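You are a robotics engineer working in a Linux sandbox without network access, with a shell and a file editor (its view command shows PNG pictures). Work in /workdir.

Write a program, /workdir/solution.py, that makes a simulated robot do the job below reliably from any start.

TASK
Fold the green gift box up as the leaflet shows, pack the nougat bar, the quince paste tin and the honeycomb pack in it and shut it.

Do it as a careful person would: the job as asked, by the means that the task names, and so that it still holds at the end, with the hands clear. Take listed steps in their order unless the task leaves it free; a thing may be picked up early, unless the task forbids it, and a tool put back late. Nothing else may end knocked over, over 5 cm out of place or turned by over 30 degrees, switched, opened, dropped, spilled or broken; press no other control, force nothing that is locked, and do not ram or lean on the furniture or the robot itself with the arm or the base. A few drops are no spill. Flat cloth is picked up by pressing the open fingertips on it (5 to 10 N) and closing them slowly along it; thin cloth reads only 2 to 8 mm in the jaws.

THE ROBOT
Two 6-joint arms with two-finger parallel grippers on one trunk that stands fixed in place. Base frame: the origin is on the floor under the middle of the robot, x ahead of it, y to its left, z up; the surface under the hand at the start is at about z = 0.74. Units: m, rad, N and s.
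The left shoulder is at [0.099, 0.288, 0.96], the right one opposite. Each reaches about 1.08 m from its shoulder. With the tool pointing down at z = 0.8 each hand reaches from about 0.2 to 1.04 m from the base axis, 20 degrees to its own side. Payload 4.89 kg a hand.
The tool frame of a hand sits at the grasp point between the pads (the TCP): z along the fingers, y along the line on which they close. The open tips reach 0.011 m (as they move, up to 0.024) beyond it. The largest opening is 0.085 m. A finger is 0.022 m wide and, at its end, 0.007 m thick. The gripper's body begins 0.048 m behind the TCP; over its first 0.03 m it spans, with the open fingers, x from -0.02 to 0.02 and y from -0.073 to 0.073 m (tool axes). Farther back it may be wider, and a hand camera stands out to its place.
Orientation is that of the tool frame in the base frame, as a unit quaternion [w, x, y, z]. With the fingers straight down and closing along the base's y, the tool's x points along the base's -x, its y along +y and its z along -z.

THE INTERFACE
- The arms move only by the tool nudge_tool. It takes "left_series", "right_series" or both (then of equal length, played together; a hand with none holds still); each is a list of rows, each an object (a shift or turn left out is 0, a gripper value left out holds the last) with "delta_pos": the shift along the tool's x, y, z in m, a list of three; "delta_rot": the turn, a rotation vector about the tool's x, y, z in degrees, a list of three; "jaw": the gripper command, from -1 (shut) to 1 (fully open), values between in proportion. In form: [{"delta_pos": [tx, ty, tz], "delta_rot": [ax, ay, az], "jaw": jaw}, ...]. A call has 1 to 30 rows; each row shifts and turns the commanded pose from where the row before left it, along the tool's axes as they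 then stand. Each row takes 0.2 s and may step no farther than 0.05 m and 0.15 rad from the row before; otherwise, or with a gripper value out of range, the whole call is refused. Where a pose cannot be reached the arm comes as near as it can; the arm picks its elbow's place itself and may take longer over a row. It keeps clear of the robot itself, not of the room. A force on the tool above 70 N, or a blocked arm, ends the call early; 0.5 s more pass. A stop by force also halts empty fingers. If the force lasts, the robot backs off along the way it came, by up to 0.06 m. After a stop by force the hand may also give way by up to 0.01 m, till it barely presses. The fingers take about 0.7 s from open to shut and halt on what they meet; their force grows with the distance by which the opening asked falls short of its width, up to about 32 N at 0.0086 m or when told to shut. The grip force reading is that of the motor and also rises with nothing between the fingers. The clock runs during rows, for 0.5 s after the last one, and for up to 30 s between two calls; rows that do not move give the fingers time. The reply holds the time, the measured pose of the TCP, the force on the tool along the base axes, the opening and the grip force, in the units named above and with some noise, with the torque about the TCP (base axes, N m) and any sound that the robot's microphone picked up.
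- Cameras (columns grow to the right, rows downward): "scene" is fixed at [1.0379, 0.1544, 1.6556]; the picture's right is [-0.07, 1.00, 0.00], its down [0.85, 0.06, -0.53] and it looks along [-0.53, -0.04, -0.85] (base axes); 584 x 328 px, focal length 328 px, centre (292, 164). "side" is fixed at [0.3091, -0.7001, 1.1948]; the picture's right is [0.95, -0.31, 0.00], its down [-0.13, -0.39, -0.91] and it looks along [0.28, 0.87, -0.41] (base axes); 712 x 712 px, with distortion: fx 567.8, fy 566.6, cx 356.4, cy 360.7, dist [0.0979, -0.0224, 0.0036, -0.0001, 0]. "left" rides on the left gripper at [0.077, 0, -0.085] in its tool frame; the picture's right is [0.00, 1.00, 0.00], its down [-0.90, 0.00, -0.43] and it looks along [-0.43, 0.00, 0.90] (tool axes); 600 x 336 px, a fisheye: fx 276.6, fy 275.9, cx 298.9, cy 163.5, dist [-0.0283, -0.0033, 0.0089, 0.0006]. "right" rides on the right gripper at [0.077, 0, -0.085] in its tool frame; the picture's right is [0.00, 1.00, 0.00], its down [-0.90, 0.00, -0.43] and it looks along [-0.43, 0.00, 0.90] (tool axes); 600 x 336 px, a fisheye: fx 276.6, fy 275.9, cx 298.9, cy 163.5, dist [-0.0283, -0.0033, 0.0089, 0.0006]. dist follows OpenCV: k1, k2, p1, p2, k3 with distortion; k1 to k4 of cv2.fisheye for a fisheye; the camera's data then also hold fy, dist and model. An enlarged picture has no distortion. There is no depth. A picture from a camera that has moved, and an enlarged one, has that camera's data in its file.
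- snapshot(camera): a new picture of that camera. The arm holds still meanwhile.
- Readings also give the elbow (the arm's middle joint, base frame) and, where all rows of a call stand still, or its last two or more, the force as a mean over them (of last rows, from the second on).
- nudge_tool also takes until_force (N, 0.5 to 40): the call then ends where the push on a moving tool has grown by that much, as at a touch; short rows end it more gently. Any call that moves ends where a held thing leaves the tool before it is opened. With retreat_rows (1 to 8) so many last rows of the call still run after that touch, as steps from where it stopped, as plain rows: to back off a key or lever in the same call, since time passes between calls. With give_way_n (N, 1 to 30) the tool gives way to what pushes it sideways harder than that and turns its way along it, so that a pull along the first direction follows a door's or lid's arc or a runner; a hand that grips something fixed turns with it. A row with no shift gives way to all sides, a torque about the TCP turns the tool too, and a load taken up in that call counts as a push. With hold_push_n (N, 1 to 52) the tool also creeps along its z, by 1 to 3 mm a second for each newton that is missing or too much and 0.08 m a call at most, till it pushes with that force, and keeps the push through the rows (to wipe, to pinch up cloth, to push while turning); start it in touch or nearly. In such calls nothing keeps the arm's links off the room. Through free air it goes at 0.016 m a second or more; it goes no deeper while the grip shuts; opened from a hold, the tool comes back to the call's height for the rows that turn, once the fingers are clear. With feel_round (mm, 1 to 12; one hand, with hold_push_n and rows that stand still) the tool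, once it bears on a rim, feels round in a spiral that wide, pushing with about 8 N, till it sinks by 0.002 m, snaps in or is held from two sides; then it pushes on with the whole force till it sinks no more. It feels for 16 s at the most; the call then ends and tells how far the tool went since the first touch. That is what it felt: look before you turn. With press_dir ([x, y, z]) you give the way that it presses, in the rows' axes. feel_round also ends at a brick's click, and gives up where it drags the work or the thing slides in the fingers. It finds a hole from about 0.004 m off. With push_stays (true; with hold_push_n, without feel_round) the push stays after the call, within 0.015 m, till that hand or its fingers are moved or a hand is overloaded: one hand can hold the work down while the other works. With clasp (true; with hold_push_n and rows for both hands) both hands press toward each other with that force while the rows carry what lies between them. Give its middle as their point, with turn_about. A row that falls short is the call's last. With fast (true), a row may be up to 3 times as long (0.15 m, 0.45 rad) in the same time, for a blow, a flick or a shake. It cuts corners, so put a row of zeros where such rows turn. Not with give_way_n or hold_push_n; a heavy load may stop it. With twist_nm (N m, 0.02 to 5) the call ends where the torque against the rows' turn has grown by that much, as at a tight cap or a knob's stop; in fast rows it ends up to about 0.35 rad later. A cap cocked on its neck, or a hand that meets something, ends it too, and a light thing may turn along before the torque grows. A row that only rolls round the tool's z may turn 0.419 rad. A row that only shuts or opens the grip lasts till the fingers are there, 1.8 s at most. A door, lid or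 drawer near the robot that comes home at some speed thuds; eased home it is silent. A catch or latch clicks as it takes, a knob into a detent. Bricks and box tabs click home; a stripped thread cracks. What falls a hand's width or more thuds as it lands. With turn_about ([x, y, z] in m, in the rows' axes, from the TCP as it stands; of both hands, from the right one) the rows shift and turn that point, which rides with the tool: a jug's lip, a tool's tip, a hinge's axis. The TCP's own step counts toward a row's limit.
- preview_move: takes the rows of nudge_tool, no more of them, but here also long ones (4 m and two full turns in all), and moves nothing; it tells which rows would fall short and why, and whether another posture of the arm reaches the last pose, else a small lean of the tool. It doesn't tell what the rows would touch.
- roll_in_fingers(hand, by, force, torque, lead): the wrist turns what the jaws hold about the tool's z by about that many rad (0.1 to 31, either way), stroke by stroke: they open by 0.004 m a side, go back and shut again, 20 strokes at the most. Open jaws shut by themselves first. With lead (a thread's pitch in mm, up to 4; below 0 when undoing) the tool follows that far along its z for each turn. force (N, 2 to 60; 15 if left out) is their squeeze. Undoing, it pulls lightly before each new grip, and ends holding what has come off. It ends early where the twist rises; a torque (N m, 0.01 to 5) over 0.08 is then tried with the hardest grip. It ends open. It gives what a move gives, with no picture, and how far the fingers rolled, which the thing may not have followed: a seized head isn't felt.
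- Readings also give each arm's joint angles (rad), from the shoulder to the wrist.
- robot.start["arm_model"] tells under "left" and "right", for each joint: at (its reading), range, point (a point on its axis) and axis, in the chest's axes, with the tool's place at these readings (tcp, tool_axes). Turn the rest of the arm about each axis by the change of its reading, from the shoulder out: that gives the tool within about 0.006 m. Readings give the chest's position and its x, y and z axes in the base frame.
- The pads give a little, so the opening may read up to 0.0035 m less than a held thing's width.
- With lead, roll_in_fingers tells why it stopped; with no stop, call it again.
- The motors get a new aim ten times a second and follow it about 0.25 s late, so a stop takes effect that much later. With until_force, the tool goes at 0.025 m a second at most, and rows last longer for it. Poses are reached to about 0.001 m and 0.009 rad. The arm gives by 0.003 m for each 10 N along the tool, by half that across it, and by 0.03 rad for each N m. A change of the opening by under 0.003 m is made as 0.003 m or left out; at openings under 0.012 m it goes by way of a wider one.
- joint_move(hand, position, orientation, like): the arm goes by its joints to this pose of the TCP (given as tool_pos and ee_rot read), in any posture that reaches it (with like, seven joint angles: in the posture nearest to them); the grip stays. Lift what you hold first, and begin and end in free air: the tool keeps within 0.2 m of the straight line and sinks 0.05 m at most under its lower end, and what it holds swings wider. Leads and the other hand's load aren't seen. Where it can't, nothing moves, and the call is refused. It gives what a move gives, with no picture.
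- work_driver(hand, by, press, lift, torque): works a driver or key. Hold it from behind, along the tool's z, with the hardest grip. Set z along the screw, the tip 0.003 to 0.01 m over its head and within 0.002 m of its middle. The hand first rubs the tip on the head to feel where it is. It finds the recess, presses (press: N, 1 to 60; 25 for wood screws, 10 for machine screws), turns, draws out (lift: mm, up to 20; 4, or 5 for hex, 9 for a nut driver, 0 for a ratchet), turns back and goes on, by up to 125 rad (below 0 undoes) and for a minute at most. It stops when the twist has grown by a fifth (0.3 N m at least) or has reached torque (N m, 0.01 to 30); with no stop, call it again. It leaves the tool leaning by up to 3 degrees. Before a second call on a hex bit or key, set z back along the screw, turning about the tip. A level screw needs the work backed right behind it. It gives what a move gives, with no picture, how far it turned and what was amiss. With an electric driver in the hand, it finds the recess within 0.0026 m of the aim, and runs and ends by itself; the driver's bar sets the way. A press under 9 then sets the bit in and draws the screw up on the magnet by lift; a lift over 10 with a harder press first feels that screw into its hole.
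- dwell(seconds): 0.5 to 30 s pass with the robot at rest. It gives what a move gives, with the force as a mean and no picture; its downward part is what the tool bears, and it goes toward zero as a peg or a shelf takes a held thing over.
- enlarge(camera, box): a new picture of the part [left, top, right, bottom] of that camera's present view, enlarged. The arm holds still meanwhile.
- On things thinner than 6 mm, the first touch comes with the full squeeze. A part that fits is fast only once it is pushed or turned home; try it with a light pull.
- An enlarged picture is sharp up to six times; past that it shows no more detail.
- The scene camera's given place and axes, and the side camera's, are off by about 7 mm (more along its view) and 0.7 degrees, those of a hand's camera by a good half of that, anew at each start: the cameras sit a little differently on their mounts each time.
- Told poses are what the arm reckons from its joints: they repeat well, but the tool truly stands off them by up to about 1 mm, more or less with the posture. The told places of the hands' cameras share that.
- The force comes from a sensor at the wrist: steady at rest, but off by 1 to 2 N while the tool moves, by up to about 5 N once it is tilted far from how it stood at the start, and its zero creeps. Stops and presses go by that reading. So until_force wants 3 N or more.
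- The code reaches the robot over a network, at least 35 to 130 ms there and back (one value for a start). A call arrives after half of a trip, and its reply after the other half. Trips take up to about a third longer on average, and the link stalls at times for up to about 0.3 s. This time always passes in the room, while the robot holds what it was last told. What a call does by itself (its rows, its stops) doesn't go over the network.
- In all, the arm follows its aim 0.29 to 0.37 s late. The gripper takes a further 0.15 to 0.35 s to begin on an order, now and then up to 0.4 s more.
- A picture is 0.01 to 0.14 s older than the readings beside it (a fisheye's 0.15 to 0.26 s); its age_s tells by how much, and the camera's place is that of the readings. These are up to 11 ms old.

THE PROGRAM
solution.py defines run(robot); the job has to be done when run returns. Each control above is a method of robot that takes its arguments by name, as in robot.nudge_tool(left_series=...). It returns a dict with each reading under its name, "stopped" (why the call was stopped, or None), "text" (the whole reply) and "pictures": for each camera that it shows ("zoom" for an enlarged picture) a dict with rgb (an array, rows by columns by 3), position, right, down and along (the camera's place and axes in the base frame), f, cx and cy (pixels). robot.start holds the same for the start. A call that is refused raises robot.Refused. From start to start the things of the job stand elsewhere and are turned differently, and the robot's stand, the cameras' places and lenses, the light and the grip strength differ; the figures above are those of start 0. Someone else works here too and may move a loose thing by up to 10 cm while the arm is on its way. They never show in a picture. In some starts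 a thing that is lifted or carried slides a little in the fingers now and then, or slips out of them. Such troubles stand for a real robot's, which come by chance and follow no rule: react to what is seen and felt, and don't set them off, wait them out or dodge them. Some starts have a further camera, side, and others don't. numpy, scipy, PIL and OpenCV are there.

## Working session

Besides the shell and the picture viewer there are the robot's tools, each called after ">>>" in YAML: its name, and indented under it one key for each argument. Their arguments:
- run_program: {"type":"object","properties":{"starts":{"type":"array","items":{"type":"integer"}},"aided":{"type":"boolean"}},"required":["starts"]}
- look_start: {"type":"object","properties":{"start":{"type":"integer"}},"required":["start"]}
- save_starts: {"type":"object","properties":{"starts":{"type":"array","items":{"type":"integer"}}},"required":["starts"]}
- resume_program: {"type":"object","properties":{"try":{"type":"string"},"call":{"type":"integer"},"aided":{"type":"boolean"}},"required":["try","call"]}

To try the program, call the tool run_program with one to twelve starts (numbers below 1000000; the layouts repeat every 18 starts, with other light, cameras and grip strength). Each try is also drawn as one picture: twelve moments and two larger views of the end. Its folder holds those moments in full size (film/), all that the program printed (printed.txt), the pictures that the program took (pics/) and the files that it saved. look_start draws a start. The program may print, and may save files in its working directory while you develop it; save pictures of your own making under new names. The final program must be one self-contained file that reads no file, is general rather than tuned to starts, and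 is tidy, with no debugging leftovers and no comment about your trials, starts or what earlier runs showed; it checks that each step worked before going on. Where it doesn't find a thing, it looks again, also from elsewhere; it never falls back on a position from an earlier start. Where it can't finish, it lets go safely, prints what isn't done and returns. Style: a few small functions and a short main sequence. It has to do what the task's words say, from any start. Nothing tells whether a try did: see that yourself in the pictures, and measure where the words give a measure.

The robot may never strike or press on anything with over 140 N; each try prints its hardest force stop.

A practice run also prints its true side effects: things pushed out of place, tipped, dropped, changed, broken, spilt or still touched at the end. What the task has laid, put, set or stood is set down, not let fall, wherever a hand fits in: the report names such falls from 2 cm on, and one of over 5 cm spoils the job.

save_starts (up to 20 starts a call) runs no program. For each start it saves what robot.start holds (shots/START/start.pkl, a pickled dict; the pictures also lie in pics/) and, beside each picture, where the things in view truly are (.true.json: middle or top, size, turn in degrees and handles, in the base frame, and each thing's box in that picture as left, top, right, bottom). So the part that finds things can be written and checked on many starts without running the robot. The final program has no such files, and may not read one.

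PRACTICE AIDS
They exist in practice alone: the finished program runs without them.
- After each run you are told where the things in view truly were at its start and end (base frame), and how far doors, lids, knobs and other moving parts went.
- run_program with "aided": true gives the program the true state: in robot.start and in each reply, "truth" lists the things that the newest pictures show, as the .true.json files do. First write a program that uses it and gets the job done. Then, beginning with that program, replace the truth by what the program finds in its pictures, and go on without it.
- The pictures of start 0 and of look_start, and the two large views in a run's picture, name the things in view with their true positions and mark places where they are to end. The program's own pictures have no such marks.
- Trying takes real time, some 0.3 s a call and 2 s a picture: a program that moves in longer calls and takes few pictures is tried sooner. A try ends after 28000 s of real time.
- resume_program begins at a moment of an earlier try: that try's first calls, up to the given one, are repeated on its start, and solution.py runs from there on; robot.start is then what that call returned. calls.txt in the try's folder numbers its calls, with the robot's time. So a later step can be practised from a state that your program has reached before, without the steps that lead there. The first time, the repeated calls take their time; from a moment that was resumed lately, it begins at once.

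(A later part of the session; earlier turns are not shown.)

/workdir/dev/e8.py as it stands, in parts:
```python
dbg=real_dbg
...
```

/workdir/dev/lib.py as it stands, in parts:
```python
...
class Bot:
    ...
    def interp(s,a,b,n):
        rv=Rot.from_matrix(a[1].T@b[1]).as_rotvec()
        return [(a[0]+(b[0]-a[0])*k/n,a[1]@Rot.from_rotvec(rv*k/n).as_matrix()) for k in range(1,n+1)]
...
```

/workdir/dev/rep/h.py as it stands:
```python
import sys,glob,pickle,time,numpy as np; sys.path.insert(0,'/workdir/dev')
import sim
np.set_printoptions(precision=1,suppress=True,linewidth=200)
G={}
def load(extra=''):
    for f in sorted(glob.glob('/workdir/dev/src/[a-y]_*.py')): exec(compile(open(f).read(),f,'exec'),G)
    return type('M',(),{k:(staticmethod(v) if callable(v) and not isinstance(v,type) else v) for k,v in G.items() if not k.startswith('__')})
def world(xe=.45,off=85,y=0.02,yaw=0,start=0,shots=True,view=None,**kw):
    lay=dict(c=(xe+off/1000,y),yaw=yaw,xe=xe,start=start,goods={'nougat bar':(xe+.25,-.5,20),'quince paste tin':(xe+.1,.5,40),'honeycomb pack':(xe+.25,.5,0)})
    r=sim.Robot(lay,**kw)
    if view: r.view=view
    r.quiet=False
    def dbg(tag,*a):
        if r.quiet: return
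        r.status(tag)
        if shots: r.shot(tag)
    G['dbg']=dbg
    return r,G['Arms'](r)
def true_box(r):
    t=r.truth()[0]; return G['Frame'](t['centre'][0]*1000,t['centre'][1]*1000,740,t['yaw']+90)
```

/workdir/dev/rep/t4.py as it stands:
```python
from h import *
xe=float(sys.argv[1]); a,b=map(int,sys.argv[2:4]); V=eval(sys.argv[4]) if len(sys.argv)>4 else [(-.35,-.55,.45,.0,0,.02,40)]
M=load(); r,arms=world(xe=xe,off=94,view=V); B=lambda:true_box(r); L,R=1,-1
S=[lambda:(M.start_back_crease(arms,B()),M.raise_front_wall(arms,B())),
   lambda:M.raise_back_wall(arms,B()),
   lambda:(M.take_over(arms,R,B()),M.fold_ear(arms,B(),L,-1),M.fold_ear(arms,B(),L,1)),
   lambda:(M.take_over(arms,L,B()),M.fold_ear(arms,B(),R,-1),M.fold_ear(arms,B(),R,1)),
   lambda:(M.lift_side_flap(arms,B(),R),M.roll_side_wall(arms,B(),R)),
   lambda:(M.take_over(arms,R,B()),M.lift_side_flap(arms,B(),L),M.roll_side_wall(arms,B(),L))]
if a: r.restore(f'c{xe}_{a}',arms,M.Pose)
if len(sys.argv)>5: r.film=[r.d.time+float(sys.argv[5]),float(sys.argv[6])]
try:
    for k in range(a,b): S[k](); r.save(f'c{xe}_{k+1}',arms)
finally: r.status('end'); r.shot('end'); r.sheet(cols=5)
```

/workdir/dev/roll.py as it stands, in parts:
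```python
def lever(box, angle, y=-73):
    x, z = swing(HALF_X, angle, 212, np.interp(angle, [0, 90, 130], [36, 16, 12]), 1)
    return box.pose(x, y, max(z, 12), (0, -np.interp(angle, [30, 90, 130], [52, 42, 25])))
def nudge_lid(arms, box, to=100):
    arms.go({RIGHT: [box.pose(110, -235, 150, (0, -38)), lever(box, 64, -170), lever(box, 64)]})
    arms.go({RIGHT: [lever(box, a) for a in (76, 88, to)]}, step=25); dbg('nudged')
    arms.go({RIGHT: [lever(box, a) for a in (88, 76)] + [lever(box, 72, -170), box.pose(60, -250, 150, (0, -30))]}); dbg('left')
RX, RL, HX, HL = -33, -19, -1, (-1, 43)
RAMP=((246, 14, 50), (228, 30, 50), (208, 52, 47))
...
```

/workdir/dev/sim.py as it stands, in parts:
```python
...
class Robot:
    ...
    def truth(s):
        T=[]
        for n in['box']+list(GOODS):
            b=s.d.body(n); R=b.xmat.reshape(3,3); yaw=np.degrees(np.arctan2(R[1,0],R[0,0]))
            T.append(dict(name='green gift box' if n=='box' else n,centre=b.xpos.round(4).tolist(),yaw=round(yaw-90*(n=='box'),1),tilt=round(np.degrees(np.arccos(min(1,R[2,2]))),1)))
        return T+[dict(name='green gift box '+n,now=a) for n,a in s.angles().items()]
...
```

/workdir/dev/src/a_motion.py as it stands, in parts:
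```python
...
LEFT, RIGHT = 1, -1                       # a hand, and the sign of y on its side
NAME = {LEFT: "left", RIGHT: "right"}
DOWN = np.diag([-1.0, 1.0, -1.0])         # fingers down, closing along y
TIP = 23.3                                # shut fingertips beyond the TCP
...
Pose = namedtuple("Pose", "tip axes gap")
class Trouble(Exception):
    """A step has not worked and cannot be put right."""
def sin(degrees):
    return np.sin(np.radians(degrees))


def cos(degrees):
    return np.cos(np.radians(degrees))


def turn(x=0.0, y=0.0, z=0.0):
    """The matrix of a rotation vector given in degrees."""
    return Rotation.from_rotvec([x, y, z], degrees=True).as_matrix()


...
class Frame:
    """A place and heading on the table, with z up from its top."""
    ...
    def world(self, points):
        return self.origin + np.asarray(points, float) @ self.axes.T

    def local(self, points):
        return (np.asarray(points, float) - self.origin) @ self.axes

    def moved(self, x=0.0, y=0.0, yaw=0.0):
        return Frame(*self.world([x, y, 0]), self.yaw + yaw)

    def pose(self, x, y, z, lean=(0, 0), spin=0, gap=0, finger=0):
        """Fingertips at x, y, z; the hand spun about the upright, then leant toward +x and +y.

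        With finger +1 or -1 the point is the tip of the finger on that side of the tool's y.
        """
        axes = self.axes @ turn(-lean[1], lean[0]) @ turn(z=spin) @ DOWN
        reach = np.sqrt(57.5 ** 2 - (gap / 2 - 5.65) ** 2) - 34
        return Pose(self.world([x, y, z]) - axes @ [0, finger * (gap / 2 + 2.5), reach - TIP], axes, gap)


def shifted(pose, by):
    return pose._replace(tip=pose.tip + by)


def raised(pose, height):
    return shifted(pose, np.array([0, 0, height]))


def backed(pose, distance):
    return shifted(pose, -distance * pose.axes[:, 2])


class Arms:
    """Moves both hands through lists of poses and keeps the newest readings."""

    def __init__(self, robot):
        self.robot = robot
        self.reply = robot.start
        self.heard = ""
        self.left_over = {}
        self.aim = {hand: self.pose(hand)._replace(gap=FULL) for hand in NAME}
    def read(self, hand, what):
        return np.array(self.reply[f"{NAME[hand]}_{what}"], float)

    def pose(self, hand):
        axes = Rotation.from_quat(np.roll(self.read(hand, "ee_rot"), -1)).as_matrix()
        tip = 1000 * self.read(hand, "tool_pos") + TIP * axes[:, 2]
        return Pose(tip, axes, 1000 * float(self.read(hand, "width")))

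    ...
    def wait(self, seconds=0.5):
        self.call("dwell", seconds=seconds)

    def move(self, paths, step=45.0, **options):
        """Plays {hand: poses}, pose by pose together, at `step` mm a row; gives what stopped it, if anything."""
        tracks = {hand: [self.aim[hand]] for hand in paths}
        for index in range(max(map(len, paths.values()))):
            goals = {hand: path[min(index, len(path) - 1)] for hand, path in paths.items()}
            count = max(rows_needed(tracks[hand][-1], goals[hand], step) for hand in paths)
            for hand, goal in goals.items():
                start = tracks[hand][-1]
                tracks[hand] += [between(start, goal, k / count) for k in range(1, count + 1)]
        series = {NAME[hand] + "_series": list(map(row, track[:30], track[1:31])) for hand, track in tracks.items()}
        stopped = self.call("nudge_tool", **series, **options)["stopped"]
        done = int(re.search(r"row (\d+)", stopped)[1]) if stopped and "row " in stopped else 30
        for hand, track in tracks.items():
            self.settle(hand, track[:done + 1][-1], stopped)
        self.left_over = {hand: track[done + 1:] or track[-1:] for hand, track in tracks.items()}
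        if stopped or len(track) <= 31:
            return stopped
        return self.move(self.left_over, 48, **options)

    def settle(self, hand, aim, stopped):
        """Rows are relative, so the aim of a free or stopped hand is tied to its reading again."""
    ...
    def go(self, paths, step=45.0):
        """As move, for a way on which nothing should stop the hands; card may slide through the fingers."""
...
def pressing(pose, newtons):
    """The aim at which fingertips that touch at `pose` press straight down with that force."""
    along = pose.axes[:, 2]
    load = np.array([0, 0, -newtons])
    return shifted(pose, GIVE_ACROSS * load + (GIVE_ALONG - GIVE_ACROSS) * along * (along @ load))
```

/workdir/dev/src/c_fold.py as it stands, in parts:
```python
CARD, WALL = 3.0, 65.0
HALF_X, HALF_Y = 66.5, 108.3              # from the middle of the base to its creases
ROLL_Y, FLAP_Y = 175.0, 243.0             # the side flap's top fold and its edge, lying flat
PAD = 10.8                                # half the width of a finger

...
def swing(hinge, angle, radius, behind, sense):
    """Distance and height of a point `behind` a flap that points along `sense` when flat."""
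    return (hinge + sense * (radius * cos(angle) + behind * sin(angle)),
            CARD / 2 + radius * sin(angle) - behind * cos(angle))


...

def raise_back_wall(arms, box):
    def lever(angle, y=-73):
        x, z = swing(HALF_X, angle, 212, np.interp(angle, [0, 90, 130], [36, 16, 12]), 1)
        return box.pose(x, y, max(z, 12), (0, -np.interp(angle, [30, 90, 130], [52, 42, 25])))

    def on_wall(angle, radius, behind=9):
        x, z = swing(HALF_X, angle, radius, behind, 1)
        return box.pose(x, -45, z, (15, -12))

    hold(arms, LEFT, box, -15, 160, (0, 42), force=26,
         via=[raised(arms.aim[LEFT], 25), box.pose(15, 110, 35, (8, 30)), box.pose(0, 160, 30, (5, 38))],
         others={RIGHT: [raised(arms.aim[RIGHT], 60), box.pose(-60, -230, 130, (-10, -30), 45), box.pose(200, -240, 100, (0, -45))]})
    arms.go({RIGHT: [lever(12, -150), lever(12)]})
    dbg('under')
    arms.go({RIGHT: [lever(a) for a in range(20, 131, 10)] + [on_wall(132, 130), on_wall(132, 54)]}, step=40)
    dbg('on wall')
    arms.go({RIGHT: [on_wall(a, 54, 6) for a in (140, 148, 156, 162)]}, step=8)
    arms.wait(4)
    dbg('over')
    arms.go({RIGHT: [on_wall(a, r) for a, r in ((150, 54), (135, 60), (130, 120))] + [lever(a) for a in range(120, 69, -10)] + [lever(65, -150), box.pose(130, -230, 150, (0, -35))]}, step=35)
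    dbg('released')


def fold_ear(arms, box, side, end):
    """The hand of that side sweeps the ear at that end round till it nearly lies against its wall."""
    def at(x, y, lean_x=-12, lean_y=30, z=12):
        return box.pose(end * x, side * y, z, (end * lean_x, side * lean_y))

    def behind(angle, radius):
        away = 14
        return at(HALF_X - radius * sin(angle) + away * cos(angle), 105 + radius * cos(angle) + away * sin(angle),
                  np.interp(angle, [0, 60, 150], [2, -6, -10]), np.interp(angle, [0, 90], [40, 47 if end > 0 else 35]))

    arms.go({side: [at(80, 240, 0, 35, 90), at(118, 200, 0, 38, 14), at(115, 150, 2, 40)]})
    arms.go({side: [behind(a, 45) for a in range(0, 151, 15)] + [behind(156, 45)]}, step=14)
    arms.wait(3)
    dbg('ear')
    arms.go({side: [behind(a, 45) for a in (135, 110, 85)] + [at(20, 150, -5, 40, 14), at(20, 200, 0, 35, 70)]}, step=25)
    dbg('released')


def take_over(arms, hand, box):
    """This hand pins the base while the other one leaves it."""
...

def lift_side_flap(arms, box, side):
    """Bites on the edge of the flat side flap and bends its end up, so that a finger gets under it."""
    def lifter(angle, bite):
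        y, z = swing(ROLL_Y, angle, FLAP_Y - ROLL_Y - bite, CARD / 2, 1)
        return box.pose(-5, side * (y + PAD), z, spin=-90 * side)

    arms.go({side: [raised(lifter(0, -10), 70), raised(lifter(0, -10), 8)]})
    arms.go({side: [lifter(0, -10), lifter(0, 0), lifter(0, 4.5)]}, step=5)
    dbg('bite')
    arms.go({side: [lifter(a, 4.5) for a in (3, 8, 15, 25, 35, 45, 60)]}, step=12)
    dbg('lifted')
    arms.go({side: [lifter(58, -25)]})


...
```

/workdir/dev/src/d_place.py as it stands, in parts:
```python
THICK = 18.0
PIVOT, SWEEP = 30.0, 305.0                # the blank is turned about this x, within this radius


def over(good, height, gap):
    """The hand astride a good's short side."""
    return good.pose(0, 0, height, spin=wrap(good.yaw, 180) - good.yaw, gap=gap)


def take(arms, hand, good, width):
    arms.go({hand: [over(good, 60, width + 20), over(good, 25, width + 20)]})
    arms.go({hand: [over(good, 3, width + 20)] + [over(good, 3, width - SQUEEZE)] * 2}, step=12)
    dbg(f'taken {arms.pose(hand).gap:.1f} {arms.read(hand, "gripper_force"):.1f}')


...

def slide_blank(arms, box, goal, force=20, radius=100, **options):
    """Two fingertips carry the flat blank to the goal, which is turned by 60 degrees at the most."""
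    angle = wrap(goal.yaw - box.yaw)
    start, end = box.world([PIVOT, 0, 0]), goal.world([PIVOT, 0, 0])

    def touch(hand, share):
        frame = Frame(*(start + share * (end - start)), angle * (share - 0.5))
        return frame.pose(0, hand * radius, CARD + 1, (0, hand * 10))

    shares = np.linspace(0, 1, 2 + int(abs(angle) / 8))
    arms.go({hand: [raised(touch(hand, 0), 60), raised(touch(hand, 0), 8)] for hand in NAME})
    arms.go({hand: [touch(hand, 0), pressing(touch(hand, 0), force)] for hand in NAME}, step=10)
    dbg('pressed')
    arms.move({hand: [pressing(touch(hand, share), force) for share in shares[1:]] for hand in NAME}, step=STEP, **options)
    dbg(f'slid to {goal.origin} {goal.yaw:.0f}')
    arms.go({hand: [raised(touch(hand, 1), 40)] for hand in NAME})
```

```bash
cd /workdir; grep '^\[' $(ls -d runs/* | tail -1)/printed.txt | cut -c1-200 | sed -n 6,30p
```

```text
[138s] pass 1 | BW=85 FW=83 LBE=86 LFE=87 lid=1 RBE=89 RFE=89 RIW=78 ROW=86 RWT=15 | [0.626, -0.051, 0.741] -2.0 0 L [-2.9  3.4 18.8] R [-0.1 -0.1  2.5]
[142s] open | BW=85 FW=83 LBE=86 LFE=87 lid=1 RBE=85 RFE=88 RIW=38 ROW=42 RWT=4 | [0.626, -0.051, 0.741] -2.0 0 L [-3.2  3.8 19.1] R [-1.7  0.9  0.8]
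[145s] upright | BW=84 FW=83 LBE=86 LFE=87 RBE=90 RFE=90 RIW=50 ROW=90 RWT=7 | [0.626, -0.051, 0.741] -2.0 0 L [-3.2  3.6 19.3] R [-1.3 -0.3  0.3]
[147s] level | BW=84 FW=83 LBE=86 LFE=87 RBE=90 RFE=90 RIW=77 ROW=90 RWT=13 | [0.626, -0.051, 0.741] -2.0 0 L [-2.8  3.3 19. ] R [-0.4 -0.4  2. ]
[149s] SLID | BW=84 FW=83 LBE=86 LFE=87 RBE=90 RFE=90 RIW=107 ROW=89 RWT=13 | [0.626, -0.051, 0.741] -2.0 0 L [-0.8  0.   3.2] R [0.1 0.7 1.5]
[150s] 120 | BW=84 FW=83 LBE=86 LFE=87 RBE=90 RFE=90 RIW=107 ROW=90 RWT=12 | [0.626, -0.051, 0.741] -2.0 0 L [ 0.3 -0.6  2.2] R [0.1 0.8 1.8]
[152s] SLID | BW=84 FW=83 LBE=86 LFE=87 lid=1 RBE=90 RFE=90 RIW=134 ROW=90 RWT=13 | [0.626, -0.051, 0.741] -1.0 0 L [-0.4 -0.5  1.5] R [0.  2.1 2.2]
[153s] 150 | BW=84 FW=83 LBE=86 LFE=87 lid=1 RBE=90 RFE=90 RIW=134 ROW=90 RWT=13 | [0.626, -0.051, 0.741] -1.0 0 L [-0.5 -0.5  1.1] R [0.1 1.9 1.8]
[155s] nearly 18.0 | BW=84 FW=83 LBE=86 LFE=87 lid=1 RBE=90 RFE=90 RIW=128 ROW=90 RWT=35 | [0.625, -0.056, 0.741] -1.0 0 L [-0.2  0.   1.5] R [-1.1 -1.6  6.1]
[157s] shut gap 12.0 | BW=84 FW=84 LBE=86 LFE=87 lid=1 RBE=90 RFE=90 RIW=124 ROW=90 RWT=50 | [0.625, -0.053, 0.741] -1.0 0 L [-0.1  0.   1.5] R [-0.7 -1.9  5.8]
[159s] OFF left[-0.8  2.   7.1]t: 159.4
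[159s] near foot | BW=85 FW=84 LBE=86 LFE=87 lid=1 RBE=90 RFE=90 RIW=121 ROW=90 RWT=58 | [0.627, -0.051, 0.742] -2.0 0 L [0.  0.3 1.3] R [0.  1.3 2. ]
[162s] foot | BW=85 FW=84 LBE=86 LFE=87 lid=1 RBE=90 RFE=90 RIW=121 ROW=90 RWT=59 | [0.627, -0.052, 0.741] -2.0 0 L [-1.6  3.6 10.3] R [ 1.4 -0.1  1.2]
[163s] opened | BW=85 FW=84 LBE=86 LFE=87 lid=1 RBE=90 RFE=90 RIW=120 ROW=90 RWT=59 | [0.627, -0.052, 0.741] -2.0 0 L [-1.6  3.2 10.3] R [0.4 0.1 0.9]
[165s] above | BW=85 FW=84 LBE=86 LFE=87 lid=1 RBE=90 RFE=90 RIW=120 ROW=90 RWT=59 | [0.627, -0.052, 0.741] -2.0 0 L [-1.4  3.  10.3] R [-0.5  1.  -0.3]
[167s] top 0 z 74.8 | BW=85 FW=84 LBE=86 LFE=87 lid=1 RBE=90 RFE=90 RIW=120 ROW=90 RWT=60 | [0.627, -0.052, 0.741] -2.0 0 L [-1.2  2.9 10.1] R [0.2 0.9 2.5]
[168s] top 14 z 73.9 | BW=85 FW=84 LBE=86 LFE=87 lid=1 RBE=90 RFE=90 RIW=114 ROW=90 RWT=66 | [0.627, -0.052, 0.741] -2.0 0 L [-0.5  2.6 10. ] R [-3.2  2.5 13. ]
[169s] top 21 z 73.0 | BW=85 FW=84 LBE=86 LFE=87 lid=1 RBE=90 RFE=90 RIW=106 ROW=90 RWT=74 | [0.627, -0.052, 0.741] -2.0 0 L [-0.7  2.9 10.1] R [-0.6  2.4 12.9]
[170s] top 28 z 72.2 | BW=85 FW=84 LBE=86 LFE=87 lid=1 RBE=90 RFE=90 RIW=100 ROW=90 RWT=80 | [0.627, -0.052, 0.741] -2.0 0 L [-0.1  2.2  9.2] R [-4.7  2.2 20.9] heard: click, click
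[171s] top 35 z 72.0 | BW=88 FW=88 LBE=86 LFE=87 lid=1 RBE=90 RFE=90 RIW=98 ROW=90 RWT=82 | [0.627, -0.052, 0.741] -2.0 0 L [0.2 2.  9.2] R [-8.1  2.1 25.5]
[172s] top 46 z 70.5 | BW=88 FW=88 LBE=86 LFE=87 lid=1 RBE=90 RFE=90 RIW=86 ROW=90 RWT=95 | [0.627, -0.052, 0.741] -2.0 0 L [0.6 1.9 9. ] R [-9.2  1.7 32.2]
[173s] off | BW=88 FW=88 LBE=86 LFE=87 lid=1 RBE=90 RFE=90 RIW=86 ROW=90 RWT=95 | [0.627, -0.052, 0.741] -2.0 0 L [-0.7  3.8 10.3] R [0.3 1.2 0.2]
[174s] free | BW=88 FW=88 LBE=86 LFE=87 lid=1 RBE=90 RFE=90 RIW=86 ROW=90 RWT=94 | [0.627, -0.054, 0.741] -2.0 0 L [ 0.1 -0.3  1.5] R [0.1 1.3 0.5]
```

View /workdir/runs/013_start11/film.png

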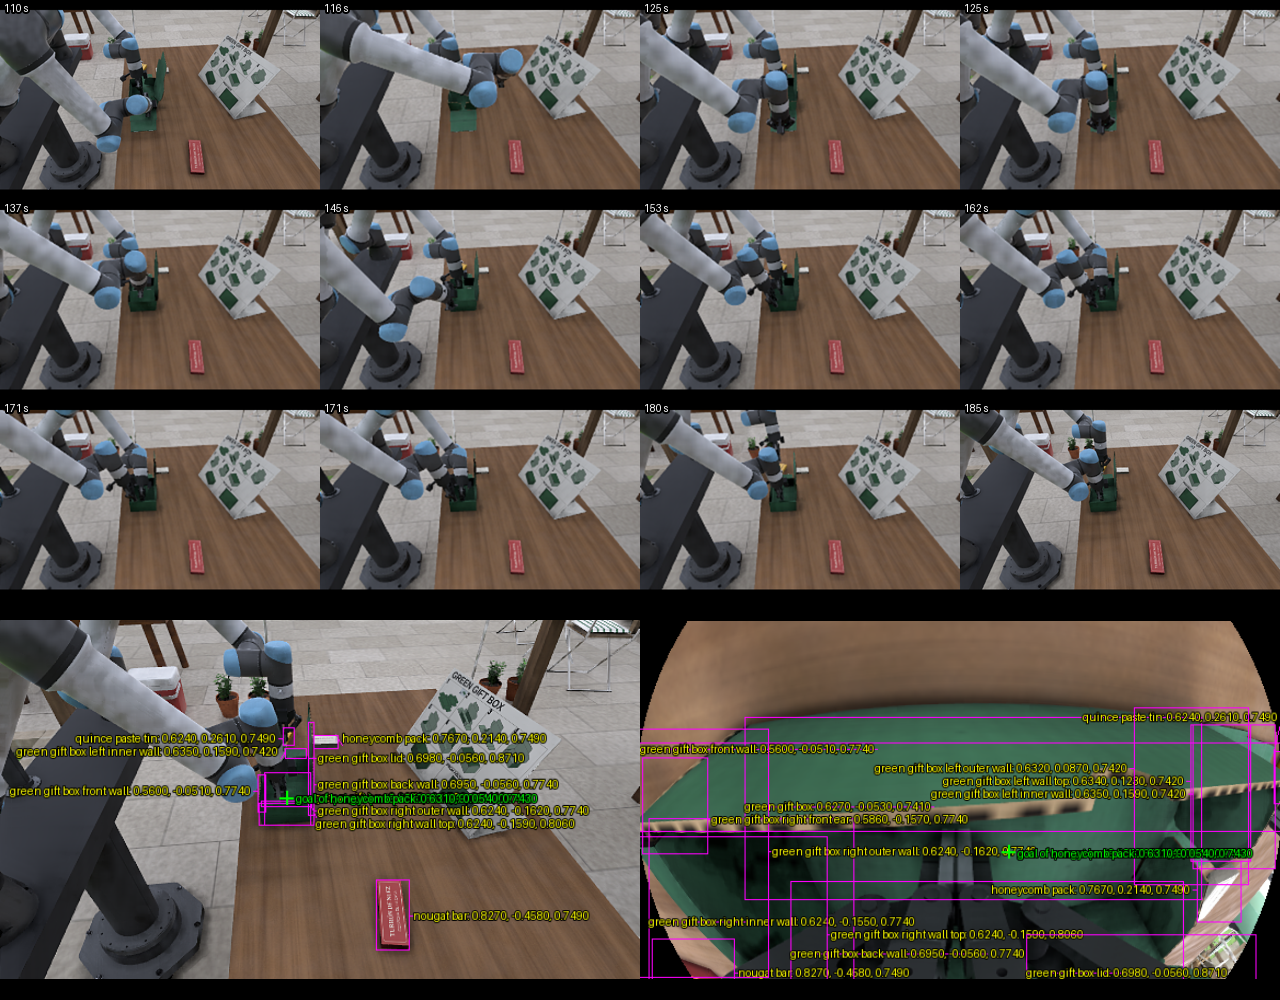

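```bash
cd /workdir && ls runs/013_start11/pics runs/013_start11/film; grep -n -i -B2 -A2 'click' runs/013_start11/printed.txt | cut -c1-200 | head
```

```text
runs/013_start11/film:
00_110s.png
01_116s.png
02_125s.png
03_125s.png
04_137s.png
05_145s.png
06_153s.png
07_162s.png
08_171s.png
09_171s.png
10_180s.png
11_185s.png

runs/013_start11/pics:
088_side.json
088_side.png
089_zoom.json
089_zoom.png
31-[168s] top 14 z 73.9 | BW=85 FW=84 LBE=86 LFE=87 lid=1 RBE=90 RFE=90 RIW=114 ROW=90 RWT=66 | [0.627, -0.052, 0.741] -2.0 0 L [-0.5  2.6 10. ] R [-3.2  2.5 13. ]
32-[169s] top 21 z 73.0 | BW=85 FW=84 LBE=86 LFE=87 lid=1 RBE=90 RFE=90 RIW=106 ROW=90 RWT=74 | [0.627, -0.052, 0.741] -2.0 0 L [-0.7  2.9 10.1] R [-0.6  2.4 12.9]
33:[170s] top 28 z 72.2 | BW=85 FW=84 LBE=86 LFE=87 lid=1 RBE=90 RFE=90 RIW=100 ROW=90 RWT=80 | [0.627, -0.052, 0.741] -2.0 0 L [-0.1  2.2  9.2] R [-4.7  2.2 20.9] heard: click, click
34-[171s] top 35 z 72.0 | BW=88 FW=88 LBE=86 LFE=87 lid=1 RBE=90 RFE=90 RIW=98 ROW=90 RWT=82 | [0.627, -0.052, 0.741] -2.0 0 L [0.2 2.  9.2] R [-8.1  2.1 25.5]
35-[172s] top 46 z 70.5 | BW=88 FW=88 LBE=86 LFE=87 lid=1 RBE=90 RFE=90 RIW=86 ROW=90 RWT=95 | [0.627, -0.052, 0.741] -2.0 0 L [0.6 1.9 9. ] R [-9.2  1.7 32.2]
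```

```bash
cd /workdir && python3 - <<'E'
s=open('dev/src/a_motion.py').read()
s=s.replace('''class Arms:''','''def swung(pose, point, axis, degrees):
    """The pose turned about a line."""
    matrix = turn(*degrees * np.asarray(axis))
    return Pose(point + matrix @ (pose.tip - point), matrix @ pose.axes, pose.gap)


def opened(pose, gap):
    return pose._replace(gap=gap)


class Arms:''')
s=s.replace('''        self.left_over = {hand: track[done + 1:] or track[-1:] for hand, track in tracks.items()}
        if stopped or len(track) <= 31:''','''        self.left_over = {hand: track[done + 1:] or track[-1:] for hand, track in tracks.items()}
        if stopped:
            for hand in set(NAME) - set(paths):
                self.left_over[hand] = [self.aim[hand]]
                self.settle(hand, self.aim[hand], stopped)
        if stopped or len(track) <= 31:''')
open('dev/src/a_motion.py','w').write(s)

s=open('dev/src/c_fold.py').read()
a=s.index("def raise_back_wall"); b=s.index("    def on_wall(")
s=s[:a]+'''def lever(box, angle, y=-73):
    """The right hand's fingers behind the far end of the lid, which stands at that angle with the back wall."""
    x, z = swing(HALF_X, angle, 212, np.interp(angle, [0, 90, 130], [36, 16, 12]), 1)
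    return box.pose(x, y, max(z, 12), (0, -np.interp(angle, [30, 90, 130], [52, 42, 25])))


def raise_back_wall(arms, box):
'''+s[b:]
import re
a=s.index("def raise_back_wall"); b=s.index("def fold_ear")
s=s[:a]+s[a:b].replace("lever(","lever(box, ")+s[b:]
s=s[:s.index("def lift_side_flap")]+'''def right_back_wall(arms, box):
    """Folding the ears makes the back wall lean out; a push on the lid stands it up again."""
    arms.go({RIGHT: [box.pose(110, -235, 150, (0, -38)), lever(box, 64, -170), lever(box, 64)]})
    arms.go({RIGHT: [lever(box, a) for a in (76, 88, 100, 100, 88, 76)]}, step=25)
    arms.go({RIGHT: [lever(box, 72, -170), box.pose(60, -250, 150, (0, -30))]})
    dbg('righted')


def lift_side_flap(arms, box, side):
    """Bites on the edge of the flat side flap and bends its end up; gives the box's place as it was felt."""
    def lifter(angle, bite):
        y, z = swing(ROLL_Y, angle, FLAP_Y - ROLL_Y - bite, CARD / 2, 1)
        return box.pose(-5, side * (y + PAD), z, spin=-90 * side)

    arms.go({side: [raised(lifter(0, -12), 70), raised(lifter(0, -12), 8), lifter(0, -12)]})
    free = arms.force(side)
    for bite in np.arange(-2, 15, 2.0):
        arms.go({side: [lifter(0, bite)]}, step=5)
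        push = side * (arms.force(side) - free) @ box.axes[:, 1]
        if push > 5:
            break
    else:
        raise Trouble(f"the edge of the {NAME[side]} flap was not felt")
    dbg(f'bite {bite} {push:.1f}')
    box = box.moved(y=-side * (bite - push / BITE_STIFFNESS))
    arms.go({side: [lifter(a, 4.5) for a in (0, 0, 3, 8, 15, 25, 35, 45, 60)] + [lifter(58, -25)]}, step=12)
    dbg('lifted')
    return box


def at_side(box, side, y, z, lean=0, gap=0, x=-33, back=19):
    """A hand over that side wall, leaning outward and toward the robot; y and z are those of its inner fingertip."""
    axes = box.axes @ turn(-side * lean) @ turn(y=-back) @ DOWN
    return fingertip_at(box.world([x, side * y, z]), axes, gap, -side if gap else 0)


def roll_side_wall(arms, box, side):
    """Stands the outer wall up and rolls the inner wall down over the ears; ends pinching the three."""
    def at(*place, **options):
        return at_side(box, side, *place, **options)

    ramp = ((275, 45, 50), (262, 14, 50), (246, 14, 50), (228, 30, 50), (208, 52, 47), (185, 75, 45), (150, 95, 45),
            (110, 104, 42), (75, 102, 35), (62, 90, 25), (59, 77, 20))
    arms.go({side: [at(*place, x=-5, back=0) for place in ramp]}, step=20)
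    dbg('pass 1')
    arms.go({side: [at(66, 96, 28), at(120, 112, 40), at(175, 105, 46), at(222, 82, 46), at(212, 74, 46, 62)]}, step=30)
    arms.go({side: [at(*place, 62) for place in ((180, 81, 46), (155, 94, 45), (130, 102, 43), (102, 105, 41), (72, 103, 40))]}, step=14)
    dbg('upright')
    pinch = at(DOUBLE_Y, 36)
    arms.go({side: [at(61, 92, 31, 58), at(57, 77, 20, 54), at(65, 55, 8, 43.5), at(80, 40, 0, 28), opened(pinch, 20), opened(pinch, 13)]}, step=4.5)
    arms.go({side: [pinch] * 4})
    dbg(f'pinched {arms.pose(side).gap:.1f}')


def lock_side_wall(arms, box, side):
    """The other hand keeps the inner wall's foot in place while this one presses its tabs home from above."""
    def foot(y, z):
        return box.pose(-1, side * y, z, (-1, -side * 43))

    loose, top = opened(at_side(box, side, DOUBLE_Y, 36), 19), at_side(box, side, 103.5, 74)
    arms.go({-side: [raised(arms.aim[-side], 20), foot(40, 18), foot(85, 10.5)]})
    arms.go({-side: [foot(96.5, 10), foot(96.5, 7.1), pressing(foot(96.5, 7.1), 22)]}, step=5)
    dbg('foot')
    arms.go({side: [loose, raised(loose, 48), raised(top, 12)]})
    arms.heard = ""
    for force in (38, 52):
        arms.go({side: [top, pressing(top, force), pressing(top, force)]}, step=4)
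        dbg(f'top {force} z {arms.pose(side).tip[2]-740:.1f}')
        if "click" in arms.heard:
            break
    arms.go({side: [raised(top, 16), at_side(box, side, 160, 130, 15)], -side: [foot(92, 14), foot(40, 60)]}, step=30)
    dbg('off')
'''
s=s.replace("PAD = 10.8 ","DOUBLE_Y = 104.9                          # the middle of a finished side wall\nBITE_STIFFNESS = 2.4                      # N per mm of a fingertip pushing sideways\nPAD = 10.8 ")
open('dev/src/c_fold.py','w').write(s)

s=open('dev/src/a_motion.py').read()
a=s.index('        """Fingertips at x, y, z;'); b=s.index("def shifted")
s=s[:a]+'''        """Fingertips at x, y, z; the hand spun about the upright, then leant toward +x and +y."""
        axes = self.axes @ turn(-lean[1], lean[0]) @ turn(z=spin) @ DOWN
        return fingertip_at(self.world([x, y, z]), axes, gap, finger)


def fingertip_at(point, axes, gap, finger):
    """The pose with the point between the fingertips, or at the one on the +1 or -1 side of the tool's y."""
    reach = np.sqrt(57.5 ** 2 - (gap / 2 - 5.65) ** 2) - 34
    return Pose(point - axes @ [0, finger * (gap / 2 + 2.5), reach - TIP], axes, gap)


'''+s[b:]
open('dev/src/a_motion.py','w').write(s)
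E
cat > dev/src/e_lid.py <<'E'
LID_HINGE = np.array([68.5, 0.0, 66.5])   # the crease between back wall and lid
LID, WING_Y = 129.8, 97.4                 # the lid's length, and where its wings join it


def on_lid(box, angle, along, below=0.0, y=0.0):
    """A point of the lid, which has come down from upright by that angle."""
    return box.world(LID_HINGE + turn(y=-angle) @ [-below, y, along])


def crease_tuck(arms, box):
    """Pinches the tuck flap of the upright lid and bends it forward."""
    grip = Pose(on_lid(box, -1, LID + 28, y=-30), box.pose(0, 0, 0, spin=90).axes, 0)
    hinge, across = on_lid(box, -1, LID), box.axes[:, 1]
    bent = [swung(grip, hinge, across, -angle) for angle in range(0, 65, 8)]
    arms.go({RIGHT: [raised(opened(grip, 50), 60), opened(grip, 50)]})
    arms.go({RIGHT: [grip] * 3})
    dbg(f'tuck pinched {arms.pose(RIGHT).gap:.1f}')
    arms.go({RIGHT: bent})
    arms.wait(2)
    dbg('tuck bent')
    arms.go({RIGHT: [*bent[:3:-1], opened(bent[4], 24), backed(opened(bent[4], 24), 55)]})
    dbg('released')


def enter_wings(arms, box):
    """Both hands pinch a wing, fold it in and bring the lid down till the wings are between the side walls."""
    def holding(side, fold=0, angle=0):
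        grip = Pose(on_lid(box, 0, 82, y=side * (WING_Y + 40)), box.pose(0, 0, 0, (0, side * 8), -90 * side).axes, 0)
        grip = swung(grip, on_lid(box, 0, 0, y=side * WING_Y), [0, 0, side], fold)
        return swung(grip, on_lid(box, 0, 0), box.axes[:, 1], -angle)

    arms.go({side: [backed(opened(holding(side), 44), 70), opened(holding(side), 44)] for side in NAME})
    arms.go({side: [holding(side)] * 3 for side in NAME})
    dbg(f'wings pinched {arms.pose(RIGHT).gap:.1f} {arms.pose(LEFT).gap:.1f}')
    arms.go({side: [holding(side, fold) for fold in range(8, 97, 8)] for side in NAME})
    dbg('wings folded')
    arms.go({side: [holding(side, 96, angle) for angle in range(4, 49, 4)] for side in NAME})
    dbg('wings in')
    loose = {side: opened(holding(side, 96, 48), 18) for side in NAME}
    arms.go({side: [loose[side], backed(loose[side], 45), shifted(backed(loose[side], 60), box.axes @ [0, side * 70, 40])] for side in NAME}, step=25)
    dbg('released')


def on_tuck(box, angle, fold, radius):
    """A point on the outer face of the tuck flap."""
    return on_lid(box, angle, LID + radius * cos(fold) + 3 * sin(fold), radius * sin(fold) - 3 * cos(fold), -25)


def enter_tuck(arms, box):
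    """One finger folds the tuck flap in, the other brings the lid down till the flap is behind the front wall."""
    def astride(angle, fold, lean, gap=56, radius=44):
        return fingertip_at(on_tuck(box, angle, fold, radius), box.pose(0, 0, 0, (-lean, 0), 90).axes, gap, 1)

    pin = box.pose(-5, 107.5, 70, (0, 22))
    arms.go({LEFT: [box.pose(-5, 190, 150, (0, 22)), box.pose(-5, 125, 110, (0, 22)), raised(pin, 8)], RIGHT: [raised(astride(42, 10, 5), 40)]})
    arms.go({LEFT: [pin, pressing(pin, 20)]}, step=8)
    dbg('pinned')
    arms.go({RIGHT: [astride(42, fold, np.interp(fold, [10, 110], [0, 22])) for fold in range(10, 111, 10)]}, step=8)
    dbg('tuck folded')
    arms.go({RIGHT: [astride(angle, 111, angle - 36, 50, 38) for angle in range(46, 73, 2)]}, step=6)
    dbg('tuck in')
    away = opened(arms.aim[RIGHT], 64)
    arms.go({RIGHT: [backed(away, 50)]}, step=20)
    dbg('released')


def press_lid(arms, box):
    def pusher(angle, above=0):
        return Pose(on_lid(box, angle, 105, -CARD / 2 - above, -25), box.pose(0, 0, 0, (0, -12), 90).axes, 0)

    arms.go({RIGHT: [pusher(60, 30), pusher(66, 5)]})
    arms.go({RIGHT: [pusher(angle) for angle in (70, 80, 86, 92)]}, step=6)
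    dbg('pressed')
    arms.go({RIGHT: [pusher(90, 10), pusher(90, 80)], LEFT: [raised(arms.aim[LEFT], 15), raised(arms.aim[LEFT], 80)]}, step=20)
    dbg('shut')
E
python3 - <<'E'
s=open('/workdir/dev/src/d_place.py').read()
s=s[:s.index("def slide_blank")].replace("SQUEEZE","2.5").replace('PIVOT, SWEEP = 30.0, 305.0                # the blank is turned about this x, within this radius\n','')
s+='''def pack(arms, hand, good, width, box, layer):
    take(arms, hand, good, width)
    gap, place, floor = arms.aim[hand].gap, box.moved(-3, 0, 90), CARD + layer * THICK
    arms.go({hand: [over(good, 100, gap), over(place, 100, gap), over(place, floor + 12, gap)]}, step=35)
    dbg(f'carried {arms.pose(hand).gap:.1f}')
    arms.go({hand: [over(place, floor + 4, gap)] + [over(place, floor + 4, width + 6)] * 2 + [over(place, 110, width + 6)]}, step=20)
    dbg('packed')
'''
open('/workdir/dev/src/d_place.py','w').write(s)
s=open('/workdir/dev/rep/t4.py').read()
a=s.index("   lambda:(M.lift_side_flap(arms,B(),R)"); b=s.index("if a:")
s=s[:a]+'''   lambda:(M.right_back_wall(arms,B()),side(R)),
   lambda:(M.take_over(arms,R,B()),side(L)),
   lambda:packall(),
   lambda:(M.crease_tuck(arms,B()),M.enter_wings(arms,B())),
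   lambda:(M.enter_tuck(arms,B()),M.press_lid(arms,B()))]
def side(s):
    b=M.lift_side_flap(arms,B(),s); print('felt',B().local(b.origin)); M.roll_side_wall(arms,b,s); M.lock_side_wall(arms,b,s)
def packall():
    b=B(); arms.go({L:[b.pose(-40,250,150)],R:[b.pose(-20,-40,130,(0,-20)),b.pose(-40,-250,150)]})
    for k,(n,w,h) in enumerate((('quince paste tin',55,L),('honeycomb pack',55,L),('nougat bar',52,R))):
        t=[t for t in r.truth() if t['name']==n][0]; g=M.Frame(t['centre'][0]*1000,t['centre'][1]*1000,740,t['yaw'])
        arms.go({h:[M.over(g,110,w+20)],**({L:[b.pose(-40,250,150)]} if h==R else {})}); M.pack(arms,h,g,w,B(),k)
'''+s[b:]
open('/workdir/dev/rep/t4.py','w').write(s)
E
cd dev/rep; python3 t4.py 0.45 4 7 | cut -c1-260
```

```text
[104s] righted | FW=81 BW=85 LFE=85 LBE=84 RFE=87 RBE=86 | box [0.5384, 0.0164, 0.7415] -1.1 0.0
     touch: L_pad~box 27.8, R_pad~TF 1.6
     near: R_link~TF 4, R_knuckle~TF 2, L_back~lid 5
[110s] bite 2.0 8.8 | FW=80 BW=84 LFE=84 LBE=84 RFE=86 RBE=85 | box [0.5386, 0.0167, 0.7415] -1.1 0.0
     touch: L_pad~box 26.6, R_pad~table 11.0, R_pad~RIW 9.7
[113s] lifted | FW=80 BW=83 LFE=84 LBE=84 RFE=86 RBE=85 RIW=22 | box [0.5386, 0.0181, 0.7415] -1.0 0.0
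     touch: R_pad~table 3.4, L_pad~box 25.3, R_pad~RIW 14.1
felt [-0.2 -3.4  0. ]
[120s] pass 1 | FW=80 BW=82 LFE=84 LBE=83 RFE=85 RBE=84 RIW=30 | box [0.5386, 0.0181, 0.7415] -1.0 0.0
     touch: L_pad~box 28.1, R_pad~RIW 21.0
[126s] upright | FW=80 BW=82 LFE=83 LBE=83 RFE=85 RBE=83 ROW=14 RWT=10 RIW=122 | box [0.5387, 0.0182, 0.7415] -1.1 0.0
     touch: L_pad~box 25.5, R_pad~RIW 3.8
[131s] pinched 3.1 | FW=79 BW=81 LFE=83 LBE=83 RFE=89 RBE=83 ROW=5 RIW=63 | box [0.5387, 0.017, 0.7415] -0.8 0.0
     touch: L_pad~box 26.5, R_pad~RIW 2.3, R_pad~RFE 61.8
     near: R_link~RFE 3, R_knuckle~RFE 7
[135s] foot | FW=76 BW=78 LFE=83 LBE=82 RFE=86 RBE=82 ROW=4 RIW=59 | box [0.5428, 0.0192, 0.7415] 2.6 0.0
     touch: R_pad~RFE 84.6, L_pad~box 24.1
     near: R_link~RFE 3, R_knuckle~RFE 6, L_palm~right_p_coupler 11, R_link~FW 6, L_palm~right_p_knuckle 12, L_cam~right_p_coupler 13, L_link~right_p_bracket 15
[138s] top 38 z 70.1 | FW=76 BW=77 LFE=83 LBE=82 RFE=85 RBE=82 ROW=4 RIW=59 | box [0.5426, 0.019, 0.7415] 3.0 0.1
     touch: L_pad~box 49.1, R_pad~RFE 57.3
     near: L_palm~right_p_coupler 12, L_palm~right_p_knuckle 12, L_cam~FW 7, L_cam~right_p_coupler 15, L_link~right_p_bracket 16, R_link~FW 6, R_link~RFE 4, R_knuckle~RFE 7, L_knuckle~right_p_pad 14, L_coupler~right_p_pad 14
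[141s] top 52 z 69.0 | FW=79 BW=77 LFE=83 LBE=82 RFE=84 RBE=82 ROW=5 RIW=59 | box [0.5422, 0.0191, 0.7415] 2.9 0.1
     touch: L_pad~box 23.6, R_pad~RFE 50.0
     near: L_coupler~right_p_pad 14, L_knuckle~right_p_pad 13, L_cam~FW 8, L_coupler~right_p_link 15
[142s] off | FW=79 BW=77 LFE=83 LBE=82 RFE=84 RBE=82 ROW=5 RIW=58 | box [0.5425, 0.0199, 0.7415] 2.9 0.0
     touch: L_pad~box 14.4, R_pad~RFE 17.8
     near: L_cam~FW 8, L_coupler~right_p_link 15, L_coupler~right_p_pad 14, L_knuckle~right_p_pad 13
[153s] bite 2.0 8.5 | FW=79 BW=77 LFE=83 LBE=82 RFE=84 RBE=81 ROW=4 RIW=58 | box [0.5424, 0.0196, 0.7415] 2.9 0.0
     touch: R_pad~box 26.3, L_pad~table 3.2, L_pad~LIW 8.5
[156s] lifted | FW=79 BW=77 LFE=82 LBE=82 LIW=22 RFE=84 RBE=81 ROW=4 RIW=58 | box [0.5424, 0.0182, 0.7415] 2.9 0.0
     touch: L_pad~table 3.1, R_pad~box 25.5, L_pad~LIW 13.9
felt [0.2 3.2 0. ]
[163s] pass 1 | FW=80 BW=77 LFE=82 LBE=82 LIW=30 RFE=83 RBE=81 ROW=4 RIW=58 | box [0.5426, 0.018, 0.7415] 2.8 0.0
     touch: R_pad~box 25.2, L_pad~LIW 18.1
[169s] upright | FW=80 BW=77 LFE=82 LBE=81 LOW=13 LWT=9 LIW=123 RFE=83 RBE=81 ROW=4 RIW=58 | box [0.5425, 0.0179, 0.7415] 2.8 0.0
     touch: R_pad~box 25.3, L_pad~LIW 3.8
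[174s] pinched 3.1 | FW=79 BW=77 LFE=89 LBE=81 LOW=4 LIW=63 RFE=83 RBE=81 ROW=5 RIW=58 | box [0.5425, 0.019, 0.7415] 2.5 0.0
     touch: R_pad~box 26.4, L_pad~LIW 2.3, L_pad~LFE 62.5
     near: L_link~LFE 3, L_knuckle~LFE 7
[178s] foot | FW=75 BW=76 LFE=87 LBE=81 LOW=4 LIW=59 RFE=83 RBE=80 ROW=4 RIW=58 | box [0.5433, 0.0172, 0.7415] -0.5 0.0
     touch: L_pad~LFE 78.1, R_pad~box 23.7
     near: L_link~LFE 2, L_knuckle~LFE 6, L_coupler~right_palm 11, L_knuckle~right_palm 12, L_coupler~right_cam 13, R_cam~FW 7
[181s] top 38 z 70.6 | FW=76 BW=76 LFE=86 LBE=81 LOW=4 LIW=59 RFE=83 RBE=80 ROW=4 RIW=58 | box [0.5435, 0.0169, 0.7415] -0.5 0.1
     touch: R_pad~box 46.0, L_pad~LFE 59.3
     near: L_link~LFE 3, L_knuckle~LFE 6, L_coupler~right_cam 15, L_knuckle~right_palm 13, R_cam~FW 6, L_coupler~right_palm 12
[184s] top 52 z 68.9 | FW=80 BW=76 LFE=85 LBE=81 LOW=4 LIW=59 RFE=83 RBE=80 ROW=4 RIW=58 | box [0.543, 0.0168, 0.7415] -0.4 0.1
     touch: R_pad~box 23.4, L_pad~LFE 40.2
     near: R_cam~FW 7, L_link~right_p_coupler 15
[185s] off | FW=79 BW=76 LFE=85 LBE=81 LOW=4 LIW=59 RFE=83 RBE=80 ROW=4 RIW=58 | box [0.5433, 0.016, 0.7415] -0.4 0.0
     touch: R_pad~box 14.5, L_pad~LFE 18.9
     near: L_link~right_p_coupler 15, R_cam~FW 7
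[191s] taken 55.2 0.0 | FW=80 BW=76 LFE=85 LBE=81 LOW=4 LIW=58 RFE=83 RBE=80 ROW=4 RIW=58 | box [0.5433, 0.016, 0.7415] -0.4 0.0
     touch: L_pad~QPT 23.0
[196s] carried 55.2 | FW=80 BW=76 LFE=84 LBE=81 LOW=4 LIW=58 RFE=83 RBE=80 ROW=4 RIW=58 | box [0.5433, 0.016, 0.7415] -0.4 0.0
     touch: L_pad~QPT 24.8
[198s] packed | FW=80 BW=76 LFE=84 LBE=81 LOW=4 LIW=58 RFE=83 RBE=80 ROW=4 RIW=58 | box [0.5433, 0.016, 0.7415] -0.4 0.0
     touch: L_pad~QPT 22.9, quince paste tin~box 2.6
[203s] taken 55.2 0.0 | FW=80 BW=73 LFE=84 LBE=81 LOW=4 LIW=58 RFE=82 RBE=80 ROW=4 RIW=58 | box [0.5433, 0.0161, 0.7415] -0.4 0.0
     touch: quince paste tin~box 1.1, L_knuckle~LLW 1.0, L_pad~HP 22.8
     near: L_coupler~LLW 3, L_knuckle~lid 8
[208s] carried 55.2 | FW=80 BW=73 LFE=84 LBE=81 LOW=4 LIW=58 RFE=82 RBE=80 ROW=4 RIW=58 | box [0.5433, 0.016, 0.7415] -0.5 0.0
     touch: quince paste tin~box 1.1, L_pad~HP 24.8
     near: L_coupler~LLW 5, L_knuckle~LLW 2
[210s] packed | FW=80 BW=74 LFE=84 LBE=81 LOW=4 LIW=58 RFE=82 RBE=80 ROW=4 RIW=58 | box [0.5433, 0.016, 0.7415] -0.5 0.0
     touch: quince paste tin~box 3.5, L_pad~HP 22.8
[215s] taken 52.3 0.0 | FW=80 BW=74 LFE=83 LBE=81 LOW=4 LIW=58 RFE=82 RBE=80 ROW=4 RIW=58 | box [0.5433, 0.016, 0.7415] -0.5 0.0
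     touch: quince paste tin~box 2.0, R_pad~NB 23.0
[220s] carried 52.3 | FW=80 BW=74 LFE=83 LBE=81 LOW=4 LIW=58 RFE=82 RBE=80 ROW=4 RIW=58 | box [0.5489, 0.0232, 0.7415] 4.2 0.0
     touch: quince paste tin~box 2.2, R_pad~NB 26.0, R lid wing~NB 2.0
[222s] packed | FW=80 BW=74 LFE=83 LBE=81 LOW=4 LIW=58 RFE=82 RBE=80 ROW=4 RIW=58 | box [0.5489, 0.0232, 0.7415] 4.2 0.0
     touch: quince paste tin~box 4.1, R_pad~NB 23.2
[222s] end | FW=80 BW=74 LFE=83 LBE=81 LOW=4 LIW=58 RFE=82 RBE=80 ROW=4 RIW=58 | box [0.5489, 0.0232, 0.7415] 4.2 0.0
```

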